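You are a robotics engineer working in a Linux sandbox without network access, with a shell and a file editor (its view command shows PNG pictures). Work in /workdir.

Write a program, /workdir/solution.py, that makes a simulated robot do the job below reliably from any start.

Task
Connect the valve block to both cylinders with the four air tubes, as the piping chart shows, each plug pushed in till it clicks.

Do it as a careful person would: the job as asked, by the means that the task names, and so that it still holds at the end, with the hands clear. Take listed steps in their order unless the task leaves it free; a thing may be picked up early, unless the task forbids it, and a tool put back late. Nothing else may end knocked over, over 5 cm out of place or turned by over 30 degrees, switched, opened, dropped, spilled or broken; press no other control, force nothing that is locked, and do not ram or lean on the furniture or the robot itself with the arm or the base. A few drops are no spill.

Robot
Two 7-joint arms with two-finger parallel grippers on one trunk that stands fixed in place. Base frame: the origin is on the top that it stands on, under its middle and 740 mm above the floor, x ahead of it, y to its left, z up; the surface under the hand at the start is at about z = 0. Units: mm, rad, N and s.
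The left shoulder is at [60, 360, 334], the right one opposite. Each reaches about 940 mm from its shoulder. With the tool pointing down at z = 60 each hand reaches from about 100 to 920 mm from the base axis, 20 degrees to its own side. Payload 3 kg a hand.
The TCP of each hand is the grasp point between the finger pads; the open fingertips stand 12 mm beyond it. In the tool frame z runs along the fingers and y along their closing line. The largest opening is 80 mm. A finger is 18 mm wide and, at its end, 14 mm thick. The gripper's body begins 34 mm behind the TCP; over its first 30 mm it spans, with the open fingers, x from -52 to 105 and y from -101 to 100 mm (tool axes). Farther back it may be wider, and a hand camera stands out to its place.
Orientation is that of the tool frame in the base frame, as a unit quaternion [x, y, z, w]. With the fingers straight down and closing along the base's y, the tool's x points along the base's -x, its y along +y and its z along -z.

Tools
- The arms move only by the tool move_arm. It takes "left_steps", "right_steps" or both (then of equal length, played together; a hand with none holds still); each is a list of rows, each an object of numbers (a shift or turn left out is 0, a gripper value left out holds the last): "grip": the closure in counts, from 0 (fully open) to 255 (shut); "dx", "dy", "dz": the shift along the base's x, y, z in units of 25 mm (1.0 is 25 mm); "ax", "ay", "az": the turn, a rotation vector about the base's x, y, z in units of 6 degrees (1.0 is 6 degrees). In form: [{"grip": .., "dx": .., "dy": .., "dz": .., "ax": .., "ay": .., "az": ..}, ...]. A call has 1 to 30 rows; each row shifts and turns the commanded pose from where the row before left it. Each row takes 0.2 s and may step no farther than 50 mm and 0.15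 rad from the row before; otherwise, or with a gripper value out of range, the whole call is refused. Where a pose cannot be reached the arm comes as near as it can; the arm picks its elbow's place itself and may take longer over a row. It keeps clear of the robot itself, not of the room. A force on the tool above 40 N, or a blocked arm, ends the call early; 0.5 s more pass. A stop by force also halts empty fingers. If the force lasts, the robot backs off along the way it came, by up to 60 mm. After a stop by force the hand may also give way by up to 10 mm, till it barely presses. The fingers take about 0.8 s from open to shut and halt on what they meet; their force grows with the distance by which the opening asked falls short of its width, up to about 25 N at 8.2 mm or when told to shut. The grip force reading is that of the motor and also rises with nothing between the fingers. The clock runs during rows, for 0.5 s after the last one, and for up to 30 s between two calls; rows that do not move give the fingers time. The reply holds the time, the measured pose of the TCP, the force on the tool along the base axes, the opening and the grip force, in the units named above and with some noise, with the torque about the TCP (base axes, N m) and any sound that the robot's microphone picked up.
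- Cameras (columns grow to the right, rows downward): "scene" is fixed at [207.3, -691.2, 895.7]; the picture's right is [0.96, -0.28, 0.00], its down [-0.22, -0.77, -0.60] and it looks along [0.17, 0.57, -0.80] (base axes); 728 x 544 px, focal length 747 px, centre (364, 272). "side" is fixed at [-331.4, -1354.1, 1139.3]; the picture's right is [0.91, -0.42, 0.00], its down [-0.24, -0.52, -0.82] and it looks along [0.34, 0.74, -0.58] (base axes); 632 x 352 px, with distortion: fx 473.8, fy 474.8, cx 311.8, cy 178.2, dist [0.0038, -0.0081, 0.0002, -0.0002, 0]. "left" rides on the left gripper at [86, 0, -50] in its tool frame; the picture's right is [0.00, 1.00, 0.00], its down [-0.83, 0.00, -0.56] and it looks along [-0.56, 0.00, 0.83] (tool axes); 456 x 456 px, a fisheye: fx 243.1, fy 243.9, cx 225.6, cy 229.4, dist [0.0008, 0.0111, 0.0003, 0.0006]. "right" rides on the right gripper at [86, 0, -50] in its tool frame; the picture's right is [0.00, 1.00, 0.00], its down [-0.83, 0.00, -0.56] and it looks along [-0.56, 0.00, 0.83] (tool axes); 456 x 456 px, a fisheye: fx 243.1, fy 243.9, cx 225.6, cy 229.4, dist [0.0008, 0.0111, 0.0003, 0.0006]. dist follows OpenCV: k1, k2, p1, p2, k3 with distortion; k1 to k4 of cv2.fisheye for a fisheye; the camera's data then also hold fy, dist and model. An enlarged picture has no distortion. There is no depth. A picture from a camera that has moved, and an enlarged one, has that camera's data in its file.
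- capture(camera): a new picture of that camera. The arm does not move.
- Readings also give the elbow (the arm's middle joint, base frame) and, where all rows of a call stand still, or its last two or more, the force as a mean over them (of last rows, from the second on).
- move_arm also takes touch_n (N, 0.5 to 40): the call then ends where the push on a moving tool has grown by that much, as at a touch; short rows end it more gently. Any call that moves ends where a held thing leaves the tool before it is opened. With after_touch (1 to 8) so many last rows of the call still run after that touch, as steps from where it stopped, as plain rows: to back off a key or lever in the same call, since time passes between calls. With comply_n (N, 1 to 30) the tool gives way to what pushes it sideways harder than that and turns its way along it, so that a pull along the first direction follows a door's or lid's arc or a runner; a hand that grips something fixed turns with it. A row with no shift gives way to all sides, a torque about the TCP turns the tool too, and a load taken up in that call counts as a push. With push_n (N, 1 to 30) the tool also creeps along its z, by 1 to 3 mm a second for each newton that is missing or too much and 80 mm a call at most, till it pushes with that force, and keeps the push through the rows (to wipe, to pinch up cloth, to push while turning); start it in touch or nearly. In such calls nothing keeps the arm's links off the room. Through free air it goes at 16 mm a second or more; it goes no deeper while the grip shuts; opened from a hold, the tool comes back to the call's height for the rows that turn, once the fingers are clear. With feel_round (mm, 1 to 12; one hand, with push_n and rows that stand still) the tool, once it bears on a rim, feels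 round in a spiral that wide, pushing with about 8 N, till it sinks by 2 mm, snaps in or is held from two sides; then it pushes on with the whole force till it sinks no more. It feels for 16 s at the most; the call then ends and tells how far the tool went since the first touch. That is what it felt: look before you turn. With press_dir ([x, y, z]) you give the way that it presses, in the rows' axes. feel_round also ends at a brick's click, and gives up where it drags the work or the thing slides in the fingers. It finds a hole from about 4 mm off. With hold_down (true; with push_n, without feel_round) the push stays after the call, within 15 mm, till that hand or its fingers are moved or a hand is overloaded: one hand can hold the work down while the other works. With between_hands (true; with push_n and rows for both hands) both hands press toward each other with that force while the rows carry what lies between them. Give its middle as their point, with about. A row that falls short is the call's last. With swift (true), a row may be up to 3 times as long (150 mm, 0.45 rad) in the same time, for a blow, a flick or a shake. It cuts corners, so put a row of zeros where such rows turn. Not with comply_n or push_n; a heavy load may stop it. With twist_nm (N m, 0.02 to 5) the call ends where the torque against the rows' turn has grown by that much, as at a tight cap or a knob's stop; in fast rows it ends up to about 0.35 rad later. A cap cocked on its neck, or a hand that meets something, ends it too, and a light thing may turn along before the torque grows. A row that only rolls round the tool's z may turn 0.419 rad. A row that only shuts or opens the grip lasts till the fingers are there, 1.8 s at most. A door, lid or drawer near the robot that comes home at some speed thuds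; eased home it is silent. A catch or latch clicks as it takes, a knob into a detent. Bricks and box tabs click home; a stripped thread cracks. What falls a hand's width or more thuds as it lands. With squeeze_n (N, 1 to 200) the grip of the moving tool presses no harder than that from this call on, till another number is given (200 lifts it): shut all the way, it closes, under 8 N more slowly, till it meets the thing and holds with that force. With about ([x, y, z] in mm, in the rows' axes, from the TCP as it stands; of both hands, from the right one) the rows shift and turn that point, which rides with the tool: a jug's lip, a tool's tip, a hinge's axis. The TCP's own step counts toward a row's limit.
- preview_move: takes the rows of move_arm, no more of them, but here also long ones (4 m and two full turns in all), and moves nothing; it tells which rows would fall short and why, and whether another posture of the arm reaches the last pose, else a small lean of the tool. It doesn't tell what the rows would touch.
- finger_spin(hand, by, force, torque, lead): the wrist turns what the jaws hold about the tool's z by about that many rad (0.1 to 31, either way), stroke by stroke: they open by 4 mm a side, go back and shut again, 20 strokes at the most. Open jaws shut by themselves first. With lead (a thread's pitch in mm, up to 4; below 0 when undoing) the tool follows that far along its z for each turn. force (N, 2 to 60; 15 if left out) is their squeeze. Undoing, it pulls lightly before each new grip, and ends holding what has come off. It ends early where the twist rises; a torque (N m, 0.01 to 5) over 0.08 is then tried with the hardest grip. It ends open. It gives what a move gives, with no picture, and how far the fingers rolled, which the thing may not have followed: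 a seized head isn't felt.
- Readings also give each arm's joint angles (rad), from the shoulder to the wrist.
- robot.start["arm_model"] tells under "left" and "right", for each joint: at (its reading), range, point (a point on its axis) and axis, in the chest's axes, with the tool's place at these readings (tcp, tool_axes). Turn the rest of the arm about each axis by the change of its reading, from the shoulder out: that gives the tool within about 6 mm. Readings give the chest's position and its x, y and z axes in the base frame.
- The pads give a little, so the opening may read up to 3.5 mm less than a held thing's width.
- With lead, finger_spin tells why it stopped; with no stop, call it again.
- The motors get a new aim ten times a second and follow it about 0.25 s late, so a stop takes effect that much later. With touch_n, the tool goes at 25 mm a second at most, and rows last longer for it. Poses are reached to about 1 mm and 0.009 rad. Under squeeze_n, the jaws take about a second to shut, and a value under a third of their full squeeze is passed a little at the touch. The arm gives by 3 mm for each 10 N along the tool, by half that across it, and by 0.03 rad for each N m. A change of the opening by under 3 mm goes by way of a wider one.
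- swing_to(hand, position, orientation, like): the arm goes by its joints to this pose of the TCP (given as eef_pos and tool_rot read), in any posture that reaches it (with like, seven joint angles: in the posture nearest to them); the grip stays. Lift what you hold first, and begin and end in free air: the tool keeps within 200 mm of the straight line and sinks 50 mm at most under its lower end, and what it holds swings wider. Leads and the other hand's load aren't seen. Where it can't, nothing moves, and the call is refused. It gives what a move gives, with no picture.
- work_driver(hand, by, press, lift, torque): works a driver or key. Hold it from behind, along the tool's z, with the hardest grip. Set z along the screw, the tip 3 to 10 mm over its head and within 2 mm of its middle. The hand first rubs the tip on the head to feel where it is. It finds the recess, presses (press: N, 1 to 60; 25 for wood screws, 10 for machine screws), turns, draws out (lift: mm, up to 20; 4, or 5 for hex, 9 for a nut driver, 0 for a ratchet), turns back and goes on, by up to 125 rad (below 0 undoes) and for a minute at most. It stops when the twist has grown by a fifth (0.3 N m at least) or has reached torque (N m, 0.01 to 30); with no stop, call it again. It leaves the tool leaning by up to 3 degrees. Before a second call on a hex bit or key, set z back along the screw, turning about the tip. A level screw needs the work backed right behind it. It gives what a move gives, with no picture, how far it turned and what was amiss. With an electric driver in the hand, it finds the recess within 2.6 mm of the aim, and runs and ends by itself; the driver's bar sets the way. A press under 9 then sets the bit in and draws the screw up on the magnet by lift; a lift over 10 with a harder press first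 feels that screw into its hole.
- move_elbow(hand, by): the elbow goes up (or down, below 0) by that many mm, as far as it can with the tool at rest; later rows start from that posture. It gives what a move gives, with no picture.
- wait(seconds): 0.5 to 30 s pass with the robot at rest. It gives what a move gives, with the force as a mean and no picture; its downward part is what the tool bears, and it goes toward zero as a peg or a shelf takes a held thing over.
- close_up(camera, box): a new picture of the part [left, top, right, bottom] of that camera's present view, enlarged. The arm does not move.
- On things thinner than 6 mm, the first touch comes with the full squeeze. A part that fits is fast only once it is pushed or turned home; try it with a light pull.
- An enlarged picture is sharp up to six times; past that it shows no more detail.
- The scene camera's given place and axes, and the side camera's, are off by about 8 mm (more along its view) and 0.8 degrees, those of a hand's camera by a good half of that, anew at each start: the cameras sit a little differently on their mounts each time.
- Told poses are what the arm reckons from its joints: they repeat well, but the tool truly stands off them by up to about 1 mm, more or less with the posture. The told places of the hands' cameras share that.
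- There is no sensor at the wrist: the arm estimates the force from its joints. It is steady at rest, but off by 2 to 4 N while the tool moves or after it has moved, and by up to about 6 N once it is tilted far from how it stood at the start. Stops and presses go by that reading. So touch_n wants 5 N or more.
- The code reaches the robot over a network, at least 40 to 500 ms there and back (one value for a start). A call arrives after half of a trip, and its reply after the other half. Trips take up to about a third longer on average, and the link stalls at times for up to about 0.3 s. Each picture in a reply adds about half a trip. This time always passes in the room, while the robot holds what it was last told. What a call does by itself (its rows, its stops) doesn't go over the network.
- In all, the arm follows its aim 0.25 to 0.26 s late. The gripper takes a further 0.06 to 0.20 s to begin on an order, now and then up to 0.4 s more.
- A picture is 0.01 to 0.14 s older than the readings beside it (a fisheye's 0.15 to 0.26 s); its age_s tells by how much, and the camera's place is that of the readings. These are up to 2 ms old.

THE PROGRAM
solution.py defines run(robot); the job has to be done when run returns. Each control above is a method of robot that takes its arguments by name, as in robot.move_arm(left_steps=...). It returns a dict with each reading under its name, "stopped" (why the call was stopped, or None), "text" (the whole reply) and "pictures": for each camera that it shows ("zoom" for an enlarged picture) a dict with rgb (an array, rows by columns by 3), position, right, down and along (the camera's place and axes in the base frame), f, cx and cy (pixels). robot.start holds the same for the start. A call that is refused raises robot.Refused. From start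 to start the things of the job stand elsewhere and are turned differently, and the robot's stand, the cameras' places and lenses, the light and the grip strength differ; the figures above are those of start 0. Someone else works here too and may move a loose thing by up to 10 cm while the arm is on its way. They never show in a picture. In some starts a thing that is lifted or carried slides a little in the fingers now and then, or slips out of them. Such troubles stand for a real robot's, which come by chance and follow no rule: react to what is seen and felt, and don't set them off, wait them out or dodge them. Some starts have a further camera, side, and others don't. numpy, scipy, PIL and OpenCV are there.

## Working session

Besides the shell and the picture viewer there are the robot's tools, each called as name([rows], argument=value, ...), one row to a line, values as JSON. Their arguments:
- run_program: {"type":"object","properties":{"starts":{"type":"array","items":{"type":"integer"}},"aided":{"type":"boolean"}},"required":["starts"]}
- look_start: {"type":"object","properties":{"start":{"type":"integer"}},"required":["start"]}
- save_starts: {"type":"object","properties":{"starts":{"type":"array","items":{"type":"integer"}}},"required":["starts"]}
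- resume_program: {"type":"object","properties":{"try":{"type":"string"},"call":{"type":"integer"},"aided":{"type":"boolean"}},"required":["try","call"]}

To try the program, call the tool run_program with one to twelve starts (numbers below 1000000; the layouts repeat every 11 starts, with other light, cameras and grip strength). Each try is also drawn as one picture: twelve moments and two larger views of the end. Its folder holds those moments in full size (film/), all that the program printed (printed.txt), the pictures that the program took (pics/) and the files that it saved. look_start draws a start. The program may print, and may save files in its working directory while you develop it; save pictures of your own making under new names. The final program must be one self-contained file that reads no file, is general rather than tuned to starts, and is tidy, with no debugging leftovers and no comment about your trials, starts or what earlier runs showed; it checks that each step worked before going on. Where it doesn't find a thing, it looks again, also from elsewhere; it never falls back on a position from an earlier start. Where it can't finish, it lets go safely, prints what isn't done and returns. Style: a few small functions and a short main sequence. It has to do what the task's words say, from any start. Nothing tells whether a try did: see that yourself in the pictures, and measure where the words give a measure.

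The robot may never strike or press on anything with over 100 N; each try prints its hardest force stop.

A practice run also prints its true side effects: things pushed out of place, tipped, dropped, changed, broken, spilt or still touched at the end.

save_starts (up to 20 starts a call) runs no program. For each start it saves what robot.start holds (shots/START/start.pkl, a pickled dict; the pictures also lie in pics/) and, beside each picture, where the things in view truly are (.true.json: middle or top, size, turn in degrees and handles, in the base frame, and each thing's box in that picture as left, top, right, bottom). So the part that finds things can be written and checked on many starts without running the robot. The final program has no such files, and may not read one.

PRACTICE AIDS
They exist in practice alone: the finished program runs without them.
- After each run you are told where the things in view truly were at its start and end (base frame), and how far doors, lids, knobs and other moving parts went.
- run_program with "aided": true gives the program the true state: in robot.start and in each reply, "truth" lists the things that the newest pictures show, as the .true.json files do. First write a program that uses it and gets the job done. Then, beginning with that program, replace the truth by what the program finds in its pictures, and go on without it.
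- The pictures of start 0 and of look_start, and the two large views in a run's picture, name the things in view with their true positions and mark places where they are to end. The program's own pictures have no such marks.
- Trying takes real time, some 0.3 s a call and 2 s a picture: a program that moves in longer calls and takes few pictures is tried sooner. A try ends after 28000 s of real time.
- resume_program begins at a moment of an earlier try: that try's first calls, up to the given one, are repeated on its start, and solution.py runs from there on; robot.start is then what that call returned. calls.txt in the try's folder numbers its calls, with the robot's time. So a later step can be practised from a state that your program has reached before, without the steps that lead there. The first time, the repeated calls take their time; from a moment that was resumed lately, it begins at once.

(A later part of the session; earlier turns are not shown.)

```bash
cd /workdir && cat src/b_cam.py src/c_map.py src/d_arm.py
```

```text
# ---------------------------------------------------------------- cameras and the block

class View:
    """A picture and its camera, corrected by the error of its mount (shift, turn)."""

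    def __init__(self, picture, mount=np.zeros(6)):
        self.picture = picture
        axes = np.array([picture[k] for k in ("right", "down", "along")], float)
        self.position = np.asarray(picture["position"], float) + mount[:3] @ axes
        self.axes = Rotation.from_rotvec(mount[3:]).as_matrix() @ axes

    def pixel(self, points):
        p = self.picture
        c = (points - self.position) @ self.axes.T
        if p.get("model") == "fisheye":
            r = np.maximum(np.hypot(c[..., 0], c[..., 1]), 1e-9)
            a = np.arctan2(r, c[..., 2])
            scale = a * np.polyval([*p["dist"][::-1], 1], a * a) / r
        else:
            scale = 1 / np.maximum(c[..., 2], 1e-3)
        return np.stack([p["cx"] + p["f"] * c[..., 0] * scale,
                         p["cy"] + p.get("fy", p["f"]) * c[..., 1] * scale], -1)

    def sample(self, points):
        """Colours at a grid of points, and how far inside the picture each one lies."""
        uv = self.pixel(points).astype(np.float32)
        rgb = np.asarray(self.picture["rgb"], np.float32)
        size = np.array(rgb.shape[1::-1]) - 1
        inside = np.minimum(uv, size - uv).min(-1)
        colours = cv2.remap(rgb, uv[..., 0], uv[..., 1], cv2.INTER_LINEAR,
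                            borderMode=cv2.BORDER_REPLICATE)
        return colours + 4, inside

    def onto(self, points, z):
        """Where the lines of sight through these points meet the height z."""
        rays = points - self.position
        return self.position + rays * (z - self.position[2]) / rays[..., 2:]


class Block:
    """The face with the eight ports: the middle of their row, and the way into them."""

    def __init__(self, pose):
        self.pose = np.array(pose, float)
        self.middle, self.yaw = self.pose[:3], self.pose[3]
        self.inward, self.left = heading(self.yaw), heading(self.yaw + 90)

    def port(self, name):
        return self.middle + PORTS[name] * self.left

    def collar(self, name):
        """Where the collar of a plug that is home in this port ends."""
        return self.port(name) - 33 * self.inward

    def local(self, points):
        """Depth behind the face, place along it and height over the table."""
        d = points - self.middle
        return np.stack([d @ self.inward, d @ self.left, d[..., 2] + PORT_HEIGHT], -1)


def grid(xs, ys, z):
    return np.stack(np.broadcast_arrays(xs[:, None], ys[None, :], float(z)), -1)


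def blur(image, sigma):
    return cv2.GaussianBlur(image, (0, 0), sigma)


def blueness(rgb):
    return np.log(rgb[..., 2] / rgb[..., 0])


def radius_map(half, step=1.0):
    span = np.arange(-half, half + step / 2, step)
    return np.hypot(*np.meshgrid(span, span))


def find_block(view):
    """The pose at which all eight ports fall on blue spots, or None."""
    xs, ys = np.arange(150.0, 560), np.arange(-600.0, 600)
    blue = blur(blueness(view.sample(grid(xs, ys, PORT_HEIGHT))[0]), 3)
    around = cv2.dilate(blue, (np.abs(radius_map(17) - 16) < 1).astype(np.uint8))
    spots = cv2.dilate(np.clip(blue - around, 0, 0.2), np.ones((5, 5)))
    best, pose = 0.7, None
    for yaw in np.arange(-30, 30.5, 0.5):
        shifts = [np.round(-s * heading(yaw + 90)[:2]).astype(int) for s in PORTS.values()]
        total = blur(sum(np.roll(spots, shift, (0, 1)) for shift in shifts), 1.5)
        i, j = np.unravel_index(total.argmax(), total.shape)
        if total[i, j] > best:
            best, pose = total[i, j], [xs[i], ys[j], PORT_HEIGHT, yaw]
    return pose and Block(pose)


def find_ring(view, block, name, reach):
    """The pixel at the middle of a port's blue ring, or None where it isn't seen."""
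    step = 0.4
    span = np.arange(-12 - reach, 12 + reach + step / 2, step)
    patch = block.port(name) + span[:, None, None] * UP + span[None, :, None] * block.left
    rgb, inside = view.sample(patch)
    ring = blur((np.abs(radius_map(12, step) - 6) < 2.6).astype(np.float32), 1.2 / step)
    match = cv2.matchTemplate(blur(blueness(rgb), 1), ring, cv2.TM_CCOEFF_NORMED)
    i, j = np.unravel_index(match.argmax(), match.shape)
    if inside.min() < 0 or match[i, j] < 0.7 or min(i, j) == 0 or max(i, j) == len(match) - 1:
        return None
    weight = np.maximum(match - 0.93 * match[i, j], 0)
    middle = len(ring) // 2
    centres = patch[middle:middle + len(match), middle:middle + len(match)]
    return view.pixel((centres * weight[..., None]).sum((0, 1)) / weight.sum())


def calibrate(pictures, block):
    """Fit the block's pose and the camera's mount to the rings seen from several sides."""
    mount = np.zeros(6)
    for reach in (14, 4):
        seen = [(p, name, find_ring(View(p, mount), block, name, reach))
                for p in pictures for name in PORTS]
        seen = [s for s in seen if s[2] is not None]
        if len(seen) < 14:
            return None

        def misfit(x):
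            pixels = [View(p, x[4:]).pixel(Block(x[:4]).port(n)) - uv for p, n, uv in seen]
            return np.r_[np.ravel(pixels) / 0.4, x[4:7] / 5, x[7:] / 0.012, (x[2] - PORT_HEIGHT) / 0.5]

        x = least_squares(misfit, np.r_[block.pose, mount], loss="soft_l1", x_scale="jac").x
        block, mount = Block(x[:4]), x[4:]
    if np.median(np.abs(misfit(x))) > 2:
        return None
    return block, mount


# ---------------------------------------------------------------- plugs and tubes

TUBE_LENGTH = 372.0     # between the collars
STRIDE = 4.0            # step in following a tube
LAST = 46               # a tube is kept as the points 0 to LAST
SHARE = np.linspace(0, 1, LAST + 1)


def ramp(value, low, high):
    return np.clip((value - low) / (high - low), 0, 1)


class Map:
    """What lies at height z, seen from above, at one pixel a millimetre."""

    def __init__(self, views, block, z, low, high):
        self.eye, self.low, self.z = views[0], np.array(low, float), z
        self.points = grid(np.arange(low[0], high[0]), np.arange(low[1], high[1]), z)
        tone = np.zeros(self.points.shape[:2] + (2,), np.float32)
        best = np.zeros(tone.shape[:2])
        for view in views:
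            rgb, inside = view.sample(self.points)
            part = np.stack([np.log(rgb.mean(-1)), blueness(rgb)], -1)
            warm = (inside > 0) & (part[..., 1] < np.percentile(part[inside > 0, 1], 50))
            tone[inside > best] = (part - np.median(part[warm], 0))[inside > best]
            best = np.maximum(best, inside)
        self.seen = best > 0
        place = block.local(self.points)
        self.open = (place[..., 0] < -7) | (np.abs(place[..., 1]) > 255)
        table = (self.seen & (np.abs(blur(tone[..., 1], 2)) < 0.15)).astype(np.float32)
        tone -= blur(tone * table[..., None], 20) / (blur(table, 20)[..., None] + 0.02)
        light, blue = np.moveaxis(blur(tone, 0.8), -1, 0)
        self.layers = {"brass": ramp(-blue, 0.2, 0.4), "blue": ramp(blue, 0.6, 1.0),
                       "filled": np.maximum(ramp(blue, 0.06, 0.24), ramp(-light, 0.5, 0.8))}
        self.layers["black"] = (ramp(-light, 0.2, 0.5) * ramp(blue, 0.0, 0.15)
                                * (1 - self.layers["blue"]))
        self.layers["filled"][~self.seen] = 1

    def at(self, layer, points):
        return map_coordinates(self.layers[layer], np.moveaxis(points[..., :2] - self.low, -1, 0),
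                               order=1, mode="nearest")

    def plug_score(self, colour, rear, yaw):
        """How well a plug fits whose collar ends at rear and whose tip points along yaw."""
        along, across = heading(yaw)[..., None, :], heading(yaw + 90)[..., None, :]

        def mean(layer, ahead, aside):
            s, t = np.array(list(itertools.product(ahead, aside))).T[..., None]
            return self.at(layer, rear[..., None, :] + s * along + t * across).mean(-1)

        def flanks(layer, ahead, aside):
            a, b = mean(layer, ahead, [aside]), mean(layer, ahead, [-aside])
            return 0.7 * np.minimum(a, b) + 0.3 * np.maximum(a, b)

        collar = mean(colour, (2, 6, 10), (-4.5, -1.5, 1.5, 4.5))
        body = mean("filled", (16, 22, 28), (-4.5, 0, 4.5))
        neck = mean(colour, (-4, -9, -14), (-1.5, 1.5)) - flanks(colour, (-3, -6, -9), 5.5)
        stem = mean("filled", (36, 41), (0,)) - flanks("filled", (38, 43, 48), 7)
        metal = 1 - mean(colour, (15, 19, 24), (-3, 0, 3))
        alone = 1 - flanks("filled", (6, 16, 26), 11)
        return collar * body * (0.3 * neck + 0.15 * stem + 0.35 * metal + 0.2 * alone)

    def refine(self, colour, rear, yaw):
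        for step in (2, 1, 0.4):
            moves = np.array(list(itertools.product((-2, -1, 0, 1, 2), repeat=3))) * step
            rears, yaws = rear + moves * [1, 1, 0], yaw + 2 * moves[:, 2]
            scores = self.plug_score(colour, rears, yaws)
            weight = np.maximum(scores - scores.max() + 0.02, 0)
            rear, yaw = np.average(rears, 0, weight), np.average(yaws, 0, weight)
        return End(rear, yaw, scores.max())

    def plugs(self, colour, allowed):
        """The likeliest loose plugs of one colour, best first."""
        cores = blur(self.layers[colour], 3)
        peaks = (cores > 0.55) & (cores > cv2.dilate(cores, np.ones((9, 9))) - 0.04) & allowed
        middles = self.points[::2, ::2][peaks[::2, ::2]][:, None]
        yaws = np.arange(0.0, 360, 10) + np.zeros(middles.shape[:1] + (1,))
        rears = middles - 6 * heading(yaws)
        scores = self.plug_score(colour, rears, yaws)
        found = []
        while len(found) < 10 and scores.size and scores.max() > 0.2:
            best = np.unravel_index(scores.argmax(), scores.shape)
            found.append(self.refine(colour, rears[best], yaws[best]))
            scores[(np.linalg.norm(rears - found[-1].rear, axis=-1) < 14)
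                   & (np.abs(wrap(yaws - found[-1].yaw)) < 75)] = 0
            scores[best] = 0
        return found

    def trace(self, colour, start, ends):
        """Follow a tube from one end. Gives {end reached or None: (cost, points)}."""
        turns = np.array([0, -3, 3, -7, 7, -13, 13.0])
        place, yaw, cost = start.rear[None], np.array([start.yaw + 180.0]), np.zeros(1)
        history, arrivals = [], {}

        def arrive(end, costs):
            i = costs.argmin()
            if costs[i] < arrivals.get(end, (1e3,))[0]:
                arrivals[end] = costs[i], len(history), i

        for n in range(1, int(1.2 * TUBE_LENGTH / STRIDE)):
            parent = np.repeat(np.arange(len(yaw)), len(turns))
            turn = np.tile(turns, len(yaw))
            yaw = yaw[parent] + turn
            place = place[parent] + STRIDE * heading(yaw - turn / 2)
            cost = cost[parent] + (turn / 9) ** 2 + self.at("off " + colour, place)
            order = np.argsort(cost)
            cell = np.round(np.c_[place[order, :2] / 1.5, yaw[order] % 360 / 6]) @ [1e6, 1e2, 1]
            keep = order[np.sort(np.unique(cell, return_index=True)[1])[:1200]]
            place, yaw, cost = place[keep], yaw[keep], cost[keep]
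            history.append((place, parent[keep]))
            for end in [None, *ends] if n * STRIDE > 0.8 * TUBE_LENGTH else []:
                raised = sum(bool(e and e.port) for e in (start, end))
                length = ((n * STRIDE - TUBE_LENGTH * (1 + 0.045 * raised)) / (9 + 4 * raised)) ** 2
                if end is None:
                    arrive(None, cost + 20 * length)
                elif end is not start:
                    miss = np.linalg.norm(place - end.rear, axis=-1)
                    arrive(end, cost + length + (miss / 3) ** 2 + (wrap(yaw - end.yaw) / 15) ** 2)
        paths = {}
        for end, (total, n, i) in arrivals.items():
            points = []
            for places, parents in history[:n][::-1]:
                points.append(places[i])
                i = parents[i]
            paths[end] = total, np.array([start.rear, *points[::-1]])
        return paths


class End:
    """A tube's plug: where its collar ends, the way it points, and the port that it is in."""

    def __init__(self, rear, yaw, score=1.0, port=None):
        self.rear, self.yaw, self.score, self.port = rear, wrap(yaw), score, port


class Tube:
    """A tube's middle line from its first end to its second, a loose one first. A hidden end is None.

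    The doubt tells by how many mm each end of a tube that is only foreseen may lie elsewhere.
    """

    def __init__(self, ends, points, eye=None, doubt=(0, 0)):
        if ends[0] and ends[0].port:
            ends, points = ends[::-1], points[::-1]
        self.ends, self.doubt = ends, np.interp(SHARE, [0, 1], doubt)
        self.ports = [e.port for e in ends if e and e.port]
        along = np.linspace(0, 1, len(points))
        self.points = np.stack([np.interp(SHARE, along, c) for c in points.T], -1)
        heights = (3 + 0 * SHARE, 24 - 21 * np.cos(np.pi * ramp(SHARE, 0.15, 1)),
                   PORT_HEIGHT - 10 * np.sin(np.pi * SHARE))[len(self.ports)]
        if eye:
            self.points = eye.onto(self.points, heights[:, None])
        self.points[:, 2] = heights
        balls = [np.c_[self.points, 3 + 0 * SHARE, self.doubt]]
        for end, spread in zip(ends, doubt):
            if end:
                middles = end.rear + np.outer([6, 13, 20, 26, 38, 45], heading(end.yaw))
                balls.append(np.c_[middles, [7, 8, 8, 8, 3, 3], [spread] * 6])
        if len(self.ports) == 2:
            inside = (self.points + self.points[::-1])[:LAST // 2 - 3:2] / 2
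            balls.append(np.c_[inside, [(15, 0)] * len(inside)])
        self.balls = np.concatenate(balls)      # x, y, z, radius and doubt; they also fill a loop


def find_tubes(table, block, colour, plugged):
    """The two tubes of one colour that together explain the map best."""
    bulky = cv2.morphologyEx(table.layers["filled"] * table.open, cv2.MORPH_OPEN, np.ones((31, 31)))
    own = blur(table.layers[colour] * (1 - bulky) * table.open, 1)
    table.layers["off " + colour] = (1 - own) * (3 - 2.2 * table.layers["filled"]) + 2 * ~table.open
    fixed = [End(table.eye.onto(block.collar(p), table.z), block.yaw, port=p) for p in plugged]
    ends = fixed + [e for e in table.plugs(colour, table.open & (bulky < 0.7))
                    if all(np.linalg.norm(e.rear - f.rear) > 16 for f in fixed)]
    options = []
    for start in ends:
        for end, (cost, points) in table.trace(colour, start, ends).items():
            gain = sum(200 if e.port else 60 * (e.score - 0.15) for e in (start, end) if e)
            options.append((cost - gain, [start, end], points))

    def joint_cost(pair):
        (cost_a, ends_a, a), (cost_b, ends_b, b) = pair
        return cost_a + cost_b + 1.5 * (cdist(a, b).min(1) < 3).sum()

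    pairs = [(a, b) for a, b in itertools.combinations(options, 2)
             if not any(e and e in b[1] for e in a[1])]
    best = min(pairs, key=joint_cost) if pairs else sorted(options, key=lambda o: o[0])[:1]
    for end in fixed:
        end.rear = block.collar(end.port)
    return [Tube(ends, points, table.eye) for cost, ends, points in best if cost < 40]


# ---------------------------------------------------------------- moving an arm

DOWN = Rotation.from_quat([0, 1, 0, 0])
LOOK = np.array([210.0, 0, 320, 0, -15])
LOOK_JOINTS = [1.0, -0.1, 0.1, 2.3, 0, 1.0, 1.1]


def pose(point, yaw, pitch):
    """A tool pose. The fingers lean by pitch toward yaw; the camera is on the other side."""
    return np.array([*point, yaw, pitch], float)


def raised(p, z):
    return np.array([p[0], p[1], z, p[3], p[4]])


def within_turn(yaw, side):
    """The same direction, counted the way that the left (1) or right (-1) wrist turns to it."""
    return wrap(yaw + 80 * side) - 80 * side


def attitude(p):
    return Rotation.from_euler("yz", [-p[4], p[3]], degrees=True) * DOWN


def row(shift=(0, 0, 0), turn=(0, 0, 0)):
    values = [*np.divide(shift, 25), *np.divide(turn, np.radians(6))]
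    return dict(zip(("dx", "dy", "dz", "ax", "ay", "az"), map(float, values)))


class Arm:
    def __init__(self, robot, side):
        self.robot, self.side, self.name = robot, side, "left" if side > 0 else "right"
        self.reply, self.sounds = robot.start, ""
        self.mount, self.block = np.zeros(6), None

    def call(self, control, **arguments):
        reply = getattr(self.robot, control)(**arguments)
        self.sounds += str(reply.get("heard") or "")
        return reply

    def heard(self, sound):
        """Whether this sound has come since it was last asked for."""
        came, self.sounds = sound in self.sounds, self.sounds.replace(sound, "")
        return came

    def read(self, key):
        return np.array(self.reply[f"{self.name}_{key}"], float)

    def pose(self):
        turn = Rotation.from_quat(self.read("tool_rot"))
        yaw = within_turn(bearing(turn.apply([0, 1, 0])) - 90, self.side)
        lean = turn.apply([0, 0, 1])
        return pose(self.read("eef_pos"), yaw, np.degrees(np.arctan2(lean @ heading(yaw), -lean[2])))

    def rows(self, poses, step, turn_step):
        at, turned = self.pose(), Rotation.from_quat(self.read("tool_rot"))
        rows = []
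        for goal in poses:
            d = goal - at
            n = int(max(np.linalg.norm(d[:3]) / step, np.linalg.norm(d[3:]) / turn_step)) + 1
            for p in np.linspace(at, goal, n + 1)[1:]:
                rows.append(row(d[:3] / n, (attitude(p) * turned.inv()).as_rotvec()))
                turned = attitude(p)
            at = goal
        return rows

    def run(self, rows, **options):
        """Play rows. Gives the reason for an early stop, or None."""
        for i in range(0, len(rows), 30):
            self.reply = self.call("move_arm", **{self.name + "_steps": rows[i:i + 30]}, **options)
            if self.reply["stopped"]:
                break
        return self.reply["stopped"]

    def go(self, *poses, step=40, **options):
        return self.run(self.rows(poses, step, min(8, 2 + step / 5)) + [row()], **options)

    def grip(self, opening):
        self.run([{"grip": int(round(255 * (1 - opening / 80)))}])
        return float(self.read("opening"))

    def can_reach(self, *poses):
        rows = next(r for r in (self.rows(poses, s, s / 3) for s in (60, 90, 135, 200, 1000))
                    if len(r) <= 30)
        reply = self.call("preview_move", **{self.name + "_steps": rows})
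        return "every row is in reach" in reply["text"]

    def to_lookout(self):
        """Go to where the camera sees the whole table, and to the usual posture there."""
        self.go(LOOK)
        try:
            self.reply = self.call("swing_to", hand=self.name, position=LOOK[:3].tolist(),
                                   orientation=attitude(LOOK).as_quat().tolist(), like=LOOK_JOINTS)
        except self.robot.Refused:
            pass

    def park(self):
        self.go(raised(self.pose(), 450), pose([380, 380 * self.side, 600], 0, 0))

    def view(self, box=None):
        if box is None:
            return View(self.call("capture", camera=self.name)["pictures"][self.name], self.mount)
        return View(self.call("close_up", camera=self.name, box=box)["pictures"]["zoom"], self.mount)
```

```bash
cd /workdir && cat dev/episode.py dev/sim.py dev/wrap.py dev/dbg.py build.sh
```

```text
"""Whole jobs on my own tube model: python dev/episode.py TAG 'SETTINGS' SEED..."""
import pickle,sys,time,glob,os
SRC=os.environ.get('SRC','src')
exec(''.join(open(f).read() for f in sorted(glob.glob(SRC+'/[a-f]*.py'))))
sys.path.insert(0,'dev'); from sim import Sim,N
np.set_printoptions(precision=0,suppress=True,linewidth=160)
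ORDER='true'; VERB=0; RANDOM=0; CAP=30
tag=sys.argv[1]; exec(sys.argv[2])
def layout(i):
    f='v/lay%d.pkl'%i
    if not os.path.exists(f):
        rd='runs/011_start0' if i==0 else 'runs/012_start%d'%i
        cal=pickle.load(open('dev/cal.pkl','rb')); block=Block(cal[i,'l'][0])
        views=[View(pickle.load(open(rd+'/l_z%d.pkl'%k,'rb'))['pic'],cal[i,'l'][1]) for k in range(3)]
        table=Map(views,block,6,(-60,-500),(350,380))
        T=[(c,t.points) for c in ('blue','black') for t in find_tubes(table,block,c,[])]
        table.eye=None; table.layers={k:table.layers[k].astype(np.float32) for k in ('brass','filled')}; del table.points
        pickle.dump((table.__dict__,block.pose,T),open(f,'wb'))
    d,b,T=pickle.load(open(f,'rb')); table=Map.__new__(Map); table.__dict__=d
    return table,Block(b),T
def observe(S,block,t):
    ends=[]
    for e in (0,1):
        p,y,_=S.end(t,e); port=S.ports[t][e]
        ends.append(End(block.collar(port),block.yaw,port=port) if port else End(p*[1,1,0]+7*UP,y))
    return Tube(ends,S.points(t).copy())
def above(S,a,b):
    A,B=S.points(a),S.points(b); f=lambda P:np.stack([np.interp(np.linspace(0,N,120),np.arange(N+1),c) for c in P.T],-1)
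    A,B=f(A),f(B); D=cdist(A[:,:2],B[:,:2]); i,j=np.unravel_index(D.argmin(),D.shape)
    return 0 if D.min()>4 else np.sign(A[i,2]-B[j,2])
def draw(S,cols,block,move,text):
    im=np.full((210,400,3),(120,165,205),np.uint8); px=lambda P:np.round(np.stack([180-np.asarray(P)[...,1]*.45,170-np.asarray(P)[...,0]*.45],-1)).astype(np.int32)
    cv2.rectangle(im,px([385,block.middle[1]+250]),px([325,block.middle[1]-250]),(170,170,170),-1)
    for c,r in (((0,0),47),((40,360),85),((40,-360),85),((240,block.middle[1]-305),13)): cv2.circle(im,px(c),int(r*.45),(230,230,230),-1)
    segs=[(P[k:k+2,2].mean(),P[k:k+2],t,2) for t in range(4) for P in [S.points(t)] for k in range(N)]
    segs+=[(p[2],np.array([p+3*heading(y),p+36*heading(y)]),t,5) for t in range(4) for e in (0,1) for p,y,_ in [S.end(t,e)]]
    for z,P,t,w in sorted(segs,key=lambda s:s[0]): cv2.polylines(im,[px(P)],False,[(255,120,0),(255,190,90),(0,0,0),(80,60,80)][t],w,cv2.LINE_AA)
    if move: cv2.circle(im,px(move.grip),5,(0,0,255),1); cv2.circle(im,px(move.way[-1]),4,(0,160,0),1)
    cv2.putText(im,text,(3,205),0,0.45,(0,0,0),1); return im
def episode(seed):
    rng=np.random.default_rng(seed); table,block,T=layout(seed%11); cols=[c for c,_ in T]
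    mu=rng.uniform(.4,.8); S=Sim(4,mid=block.middle[1],mu=mu,mut=mu); brass=np.array([240,block.middle[1]-305])
    for t in range(4): S.put(t,[(-900-30*t,-186),(-900-30*t,186)])
    order=list(rng.permutation(4))
    for t in order:
        P=T[t][1]
        while RANDOM:
            c=np.array([rng.uniform(50,305),rng.uniform(-110,95)+block.middle[1]*.5,0]); P=c+np.outer(SHARE-.5,heading(90+rng.normal(0,13)))*372
            Q=laid(P,(0,0)).balls[:,:2]
            if Q[:,0].max()<312 and Q[:,0].min()>0 and cdist(Q,[(0,0)]).min()>52 and cdist(Q,[(40,360),(40,-360)]).min()>100 and cdist(Q,[brass]).min()>30: break
        S.put(t,P,z=22); S.wait(0.5)
    known=list(order) if ORDER=='true' else list(rng.permutation(4))
    setbacks=[]; ims=[]; hist=''; events=[]; t0=time.time(); done=False
    for n in range(CAP):
        if ORDER=='true' or (ORDER=='colour' and n==0):
            wins={a:sum(above(S,a,b) for b in range(4) if b!=a and (ORDER=='true' or cols[a]!=cols[b])) for a in range(4)}
            for _ in range(3):
              for a,b in itertools.combinations(list(known),2):
                if (ORDER=='true' or cols[a]!=cols[b]) and known.index(a)<known.index(b) and above(S,a,b)>0: known.remove(a); known.insert(known.index(b)+1,a)
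        if ORDER=='none': known=sorted(rng.permutation(4),key=lambda t:sum(map(bool,S.ports[t])))
        pile=[(cols[t],observe(S,block,t)) for t in known]
        if all(len(t.ports)==2 for _,t in pile): done=True; break
        move=None
        for _ in range(6):
            P=Planner(table,block,pile,setbacks); step=(P.best_steps() or [None])[0]
            if not step: break
            move=P.move(step)
            if reach_margin(move.grip)>-4: break
            setbacks.append((move.grip,NEVER)); move=None
        if not move: events.append('stuck'); break
        t=known[step.place]; tube=pile[step.place][1]
        kind='F' if len(step.after.ports)==2 else 'S' if move.port else 'k' if move.kind=='rake' else 'b' if tube.ports else 'r'
        ims.append(draw(S,cols,block,move,'%d %s c%.1f %s %s'%(n,kind,step.cost,move.kind,'-> %d,%d'%(step.after.ends[0].rear[0],step.after.ends[1].rear[0]))))
        before=[S.points(k).copy() for k in range(4)]; S.film=[]
        if kind=='k':
            S.rake(move.grip,move.way[0]); setbacks.append((move.grip,1.0))
        else:
            balls=np.concatenate([o.balls for _,o in pile if o is not tube and len(o.ports)<2]+[np.array([[9e3,0,0,0,0]])])
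            if finger_room(np.array([move.kind]),move.grip[None],balls).min()<rng.normal(-1,1.5):
                hist+='x'; setbacks.append((move.grip,1.5)); continue
            way=[w.copy() for w in move.way]
            if kind in 'rS':
                off=rng.normal(-12 if kind=='S' else 15 if step.after.ends[1].rear[0]<180 else 0,15)
                for w,k in zip(way[7:],[1,1,1,1,1,1,.7,.45,.2]): w[0]+=off*k
            S.grab(t,move.grip); S.go(*way[:-1]); S.go(way[-1],step=5)
            if move.port: S.go(at_port(block,move.port,21.5,move.grip),step=3)
            S.release(move.port); known.remove(t); known.append(t)
        hist+=kind
        far=max(np.linalg.norm(S.points(k)-before[k],axis=1).max() for k in range(4) if k!=t)
        if far>90 and kind!='k': hist+='!'
        pts=np.array([p for _,ps in S.film for p in ps]).reshape(-1,3); pts=pts[pts[:,2]<45]
        if cdist(pts[:,:2],[brass]).min()<14: events.append('brass@%d'%n)
        if min(S.points(k)[:,0].min() for k in range(4))<-60: events.append('edge@%d'%n)
        if not np.isfinite(S.d.qpos).all() or S.d.qpos[2]>0.9: events.append('nan'); break
    ims.append(draw(S,cols,block,None,'end'))
    while len(ims)%5: ims.append(0*ims[0])
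    cv2.imwrite('v/E%s_%d.png'%(tag,seed),np.vstack([np.hstack(ims[j:j+5]) for j in range(0,len(ims),5)]))
    print(tag,seed,'L%d'%(seed%11),'ok' if done else 'FAIL',n,hist,*events[:3],'%.0fs'%(time.time()-t0),flush=True)
for s in sys.argv[3:]: episode(int(s))
"""My own rough physics model of the tubes, for offline trials."""
import mujoco, numpy as np
from scipy.spatial.transform import Rotation as Rot
mujoco.set_mju_user_warning(lambda m:None)
N=20; SEG=0.372/N
def quat(R): q=R.as_quat(); return np.r_[q[3],q[:3]]
class Sim:
    def __init__(s,n=4,mid=-40,EI=1.15e-3,mp=0.014,mt=0.0075,mu=0.6,mut=0.6,damp=0.3,fl=0.0,dt=0.003):
        k=EI/SEG; X=''
        for t in range(n):
            def plug(sg,tag): return f'<geom type="cylinder" fromto="0 0 0 {sg*.012} 0 0" size=".0065" mass="{mp*.15}" friction="{mu}"/><geom type="cylinder" fromto="{sg*.012} 0 0 {sg*.032} 0 0" size=".0075" mass="{mp*.75}" friction="{mu}"/><geom type="capsule" fromto="{sg*.032} 0 0 {sg*.045} 0 0" size=".003" mass="{mp*.1}" friction="{mu}"/>'
            X+=f'<body name="t{t}_0" pos="0 0 {1+t}"><freejoint/>{plug(-1,0)}'
            for i in range(1,N+2):
                kk=k*(2 if i in(1,N+1) else 1)
                X+=f'<body name="t{t}_{i}" pos="{0 if i==1 else SEG} 0 0"><joint type="ball" stiffness="{kk}" damping="{kk*damp}" armature="1e-6" frictionloss="{fl}"/>'
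                X+=plug(1,1) if i==N+1 else f'<geom type="capsule" fromto="0 0 0 {SEG} 0 0" size=".003" mass="{mt/N}" friction="{mut}"/>'
            X+='</body>'*(N+2)
        m=mid/1000
        W=''.join(f'<weld name="w{t}_{j}" body1="{b}" body2="t{t}_{i}" active="false" solref="0.015 1" solimp="0.99 0.99 0.001" torquescale="1"/>' for t in range(n) for j,(b,i) in enumerate((('hand',0),('world',0),('world',N+1))))
        s.m=mujoco.MjModel.from_xml_string(f'''<mujoco><option timestep="{dt}" integrator="implicitfast" cone="elliptic" impratio="3" iterations="30" tolerance="1e-6"/>
<default><geom solref="0.008 1" friction="0.1"/></default><worldbody><geom type="plane" size="2 2 1"/>
<geom type="box" pos=".36 {m} .015" size=".035 .25 .015"/><geom type="box" pos=".39 {m} .05" size=".035 .25 .03"/><geom type="box" pos=".36 {m} .003" size=".044 .255 .003"/>
<geom type="cylinder" pos="0 0 .04" size=".047 .04"/><geom type="cylinder" pos=".04 .36 .1" size=".085 .1"/><geom type="cylinder" pos=".04 -.36 .1" size=".085 .1"/>
<body name="hand" mocap="true" pos="0 0 3"/><body name="rake" mocap="true" pos="0 0 4"><geom type="box" pos="0 0 -.008" size=".009 .014 .02" friction="0.8"/></body>{X}</worldbody><equality>{W}</equality></mujoco>''')
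        s.d=mujoco.MjData(s.m); s.n=n; s.dt=dt; s.at=None; s.held=None; s.film=None
        s.b=np.array([[s.m.body(f't{t}_{i}').id for i in range(N+2)] for t in range(n)])
        s.mass,s.inertia,s.invw=s.m.body_mass.copy(),s.m.body_inertia.copy(),s.m.body_invweight0.copy()
        s.ports=[[None,None] for t in range(n)]
    def put(s,t,points,z=8):
        """Lay a tube along points (mm) from collar to collar."""
        P=np.asarray(points,float)[:,:2]; a=np.r_[0,np.linalg.norm(np.diff(P,axis=0),axis=1).cumsum()]
        Q=np.stack([np.interp(np.linspace(0,a[-1],N+1),a,c) for c in P.T],-1); D=np.diff(Q,axis=0)
        y=np.unwrap(np.arctan2(D[:,1],D[:,0])); y=np.convolve(np.r_[y[0],y[0],y,y[-1],y[-1]],np.ones(5)/5,'valid'); y=np.r_[y[0],y,y[-1]]
        o=s.m.jnt_qposadr[s.m.body_jntadr[s.b[t,0]]]
        s.d.qpos[o:o+3]=[*Q[0]/1000,z/1000]; s.d.qpos[o+3:o+7]=quat(Rot.from_euler('z',y[0]))
        for i in range(N+1): s.d.qpos[o+7+4*i:o+11+4*i]=quat(Rot.from_euler('z',y[i+1]-y[i]))
        mujoco.mj_forward(s.m,s.d)
    def wait(s,T): mujoco.mj_step(s.m,s.d,int(T/s.dt))
    def points(s,t): return s.d.xpos[s.b[t,1:]]*1000
    def end(s,t,e):
        b=s.b[t,-1 if e else 0]; v=s.d.xmat[b].reshape(3,3)[:,0]*(1 if e else -1)
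        return s.d.xpos[b]*1000,np.degrees(np.arctan2(v[1],v[0])),np.degrees(np.arcsin(v[2]))
    def weld(s,t,j,body,frame):
        e=s.m.equality(f'w{t}_{j}').id; s.m.eq_obj2id[e]=body
        R=Rot.from_matrix(s.d.xmat[frame].reshape(3,3)); B=Rot.from_matrix(s.d.xmat[body].reshape(3,3))
        s.m.eq_data[e,:3]=0; s.m.eq_data[e,3:6]=R.inv().apply(s.d.xpos[body]-s.d.xpos[frame]); s.m.eq_data[e,6:10]=quat(R.inv()*B)
        s.heavy(body,True); s.d.eq_active[e]=1; return e
    def heavy(s,body,on):
        s.m.body_mass[body]=0.3 if on else s.mass[body]; s.m.body_inertia[body]=3e-3 if on else s.inertia[body]
        s.m.body_invweight0[body]=[3.3,330] if on else s.invw[body]
    def hand(s,p,k=0):
        s.at=np.array(p,float); s.d.mocap_pos[k]=s.at[:3]/1000
        a,b=np.radians(s.at[3])/2,np.radians(180-s.at[4])/2
        s.d.mocap_quat[k]=[np.cos(a)*np.cos(b),-np.sin(a)*np.sin(b),np.cos(a)*np.sin(b),np.sin(a)*np.cos(b)]
    def grab(s,t,p):
        s.hand(p); mujoco.mj_forward(s.m,s.d)
        c=s.d.xipos[s.b[t]]*1000; i=np.linalg.norm(c[:,:2]-p[:2],axis=1).argmin()
        s.held=(t,i,s.weld(t,0,s.b[t,i],s.m.body('hand').id)); s.lag=s.at.copy()
    def go(s,*poses,step=18,k=0):
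        """Rows of 0.2 s like the robot's, followed with a lag."""
        aim=s.at.copy(); sub=5
        for goal in list(poses)+[poses[-1]]*3:
            d=goal-aim; n=int(max(np.linalg.norm(d[:3])/step,np.linalg.norm(d[3:])/min(8,2+step/5)))+1
            m=int(n*0.2/s.dt/sub)
            for p in np.linspace(aim,goal,m+1)[1:]:
                s.hand(s.at+(p-s.at)*min(1,s.dt*sub/0.1),k); mujoco.mj_step(s.m,s.d,sub)
            aim=np.array(goal,float)
            if s.film is not None: s.film.append((s.at.copy(),[s.points(t) for t in range(s.n)]))
    def release(s,port=None):
        t,i,e=s.held
        s.heavy(s.b[t,i],False)
        if port: s.weld(t,1+(i>0),s.b[t,i],0); s.ports[t][int(i>0)]=port
        s.d.eq_active[e]=0; s.held=None; s.wait(1.0)
    def rake(s,a,b):
        s.hand([*a[:2],60,*a[3:]],1); s.go(a,step=15,k=1); s.go(b,step=8,k=1); s.hand([0,0,4000,0,0],1); s.wait(0.3)
# ===== practice-only wrapper =====
import pickle,time,traceback
np.set_printoptions(precision=1,suppress=True,linewidth=200)
_log=open('log.txt','a'); _n=[0]; _J=[None]; _last={}; _t0=time.time()
def log(*a):
    print('%6.1f'%_last.get('t',0),*a,file=_log,flush=True)
def _wrap(cls,name,post=None,pre=None):
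    f=globals()[name] if cls is None else getattr(cls,name)
    def g(*a,**k):
        if pre: pre(*a,**k)
        r=f(*a,**k)
        if post: post(r,*a,**k)
        return r
    if cls is None: globals()[name]=g
    else: setattr(cls,name,g)
_mapinit=Map.__init__
def _mi(self,views,*a): _mapinit(self,views,*a); self.views=views; _last['map']=self
Map.__init__=_mi
def _call(r,s,control,**k):
    if r.get('truth') is not None and r.get('pictures'): _last['truth']=r.get('truth')
    if r.get('time_s') is not None: _last['t']=r['time_s']
    if control=='preview_move': _last['preview']=r['text']; return
    h=r.get('heard'); st=r.get('stopped')
    if h or (st and 'as much as was asked' not in st):
        log('       ',control,'heard',h,'stop',st and st[:130],np.array(r.get(s.name+'_eef_pos',[])),{a:b for a,b in k.items() if 'steps' not in a and control=='move_arm'})
_wrap(Arm,'call',_call)
def _survey(r,arm,plugged,aside):
    table,tubes=r; _n[0]+=1; _last['table'],_last['tubes']=r
    cv2.imwrite('m%02d.jpg'%_n[0],draw_map(table.views,table,tubes))
    pickle.dump(dict(pics=[v.picture for v in table.views],mount=arm.mount,block=arm.block.pose,plugged=set(plugged),truth=_last.get('truth'),setbacks=list(_J[0].setbacks)),open('m%02d.pkl'%_n[0],'wb'))
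    log('#%d'%_n[0],arm.name,aside or '','cpu %.0f'%time.process_time(),' | '.join(t.colour[:3]+str(i)+' '+' '.join('-' if not e else e.port or '(%d,%d,%d)'%(*e.rear[:2],e.yaw) for e in t.ends) for i,t in enumerate(tubes)))
    if _n[0]>MAXN or time.time()-_t0>3000: raise KeyboardInterrupt
_wrap(None,'survey',_survey)
_wrap(Job,'get_ready',pre=lambda s:_J.__setitem__(0,s))
_wrap(None,'locate_block',lambda r,a:log('block',a.name,r and a.block.pose))
def _mv(m,P,s): _last['step']=s
_wrap(Planner,'move',_mv)
def _perf(arm,m):
    s=_last['step']; tb=_last['tubes'][s.number]
    kind='FINISH' if len(s.after.ports)==2 else 'START' if m.port else 'RAKE' if m.kind=='rake' else 'BEND' if tb.ports else 'RELAY'
    log('  ',kind,m.colour[:3]+str(s.number),'c%.1f'%s.cost,m.kind,AT[s.hold],m.grip.round().astype(int),m.port or '','->',*['(%d,%d,%d)'%(*e.rear[:2],e.yaw) for e in s.after.ends if not e.port])
    t=_last['table']; cv2.imwrite('m%02d.jpg'%_n[0],draw_map(t.views,t,_last['tubes'],[[m.grip[:3]]+[p[:3] for p in m.way],s.after.points[::3]]))
_wrap(None,'perform',lambda r,a,m:r or m.kind=='rake' or log('     FAILED',a.pose(),a.read('opening')),_perf)
def _aim(r,arm,h):
    m=_last['map']; ex=[]
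    if r is not None:
        u,n=heading(r[3]),heading(r[3]+90); w=OPENING[h.kind]/2
        ex=[[r[:3]+a*u+sg*b*n for a,b in ((-6,w),(12,w),(12,w+14),(-6,w+14),(-6,w))] for sg in (1,-1)]
    cv2.imwrite('a%02d.jpg'%_n[0],draw_map(m.views,m,[],ex,2.5))
    pickle.dump(dict(pics=[v.picture for v in m.views],mount=arm.mount,block=arm.block.pose,truth=_last.get('truth'),move=tuple(h)),open('a%02d.pkl'%_n[0],'wb'))
    if r is None or abs(r-h.grip).max()>4: log('     aim',None if r is None else r-h.grip)
_wrap(None,'aim',_aim)
_wrap(None,'lower',lambda r,a,g:r or log('     lower failed',a.pose(),g))
def _hand(a,tag):
    if not INHAND: return
    pic=a.view([176,280,276,380]).picture; p=a.pose()
    cv2.imwrite('%s%02d.jpg'%(tag,_n[0]),pic['rgb'][::-1,::-1,::-1])
    T=[t for t in _last.get('truth') or [] if 'tube plug' in t['name']]; rel=None
    if T:
        t=min(T,key=lambda t:np.linalg.norm(np.array(t['centre'])-p[:3])); d=np.array(t['centre'])-p[:3]
        rel=(np.array([d@heading(p[3]),d@heading(p[3]+90),d[2]]),t.get('tilt'),round(t['centre'][2]))
    pickle.dump(dict(pic=pic,mount=a.mount,pose=p,rel=rel,block=a.block.pose),open('%s%02d.pkl'%(tag,_n[0]),'wb'))
    log('     inhand',rel)
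_wrap(None,'take',lambda r,a,m:r is None and log('     take failed op',a.read('opening'),'z %.1f'%a.pose()[2]))
_wrap(None,'carry',lambda r,a,k,w:r or log('     carry failed op',a.read('opening'),a.pose()))
_wrap(None,'push_home',None,lambda a,p,g:_hand(a,'p'))
_wrap(None,'press',lambda r,a,p,g:log('     press',p,r,a.block.local(a.pose()[:3])-[0,PORTS[p],0],a.read('ft_force')))
_wrap(None,'regrip',lambda r,a,p,g:log('     regrip',p,r,a.read('opening')))
_wrap(Arm,'can_reach',lambda r,s,*p:r or log('     unreachable',s.name,len(p),p[2].round(),p[-1].round(),_last['preview'][:150].replace('\n',' ')))
_main=run
def run(robot):
    try: _main(robot)
    except KeyboardInterrupt: log('CAP')
    except Exception:
        log(traceback.format_exc()); raise
    log('END plugged',len(_J[0].plugged),'real %.0f'%(time.time()-_t0))
def draw_map(views,table,tubes,extra=(),sc=1.0):
    G=table.points; im=np.zeros(G.shape,np.float32); best=np.zeros(G.shape[:2])
    for v in views:
        rgb,ins=v.sample(G); m=ins>best; im[m]=rgb[m]; best[m]=ins[m]
    im=np.ascontiguousarray(np.clip(im*(150/max(60,np.median(im[best>0].mean(-1))))**0.7,0,255).astype(np.uint8)[::-1,::-1,::-1])
    H,W=im.shape[:2]
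    if sc!=1: im=cv2.resize(im,None,fx=sc,fy=sc,interpolation=cv2.INTER_CUBIC)
    def px(p):
        q=np.asarray(p,float)[...,:2]-table.low
        return np.round(np.stack([(W-0.5-q[...,1])*sc-0.5,(H-0.5-q[...,0])*sc-0.5],-1)).astype(np.int32)
    cols=[(0,255,255),(0,255,0),(255,0,255),(0,0,255)]
    for k,t in enumerate(tubes):
        cv2.polylines(im,[px(table.eye.onto(t.points,table.z))],False,cols[k%4],1)
        for e in t.ends:
            if e:
                r=table.eye.onto(e.rear,table.z)
                u,n=heading(e.yaw),heading(e.yaw+90)
                cv2.polylines(im,[px(np.array([r-9*n,r+9*n,r+9*n+32*u,r+48*u,r-9*n+32*u]))],True,cols[k%4],1)
                cv2.putText(im,'%.2f'%e.score,tuple(int(a) for a in px(r)+[0,-12]),0,0.4,cols[k%4],1)
    for poly in extra: cv2.polylines(im,[px(np.array(poly))],False,(255,255,255),1)
    return im
#!/bin/bash
# build.sh [final|dev|lite|exp FILE] [MAXN]
cd /workdir
cat src/*.py > solution.py
if [ "$1" = exp ]; then cat dev/dbg.py $2 >> solution.py
elif [ "$1" != final ]; then echo "INHAND=$([ "$1" = lite ] && echo False || echo True); MAXN=${2:-26}" >> solution.py; cat dev/dbg.py dev/wrap.py >> solution.py; fi
python -m py_compile solution.py
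```

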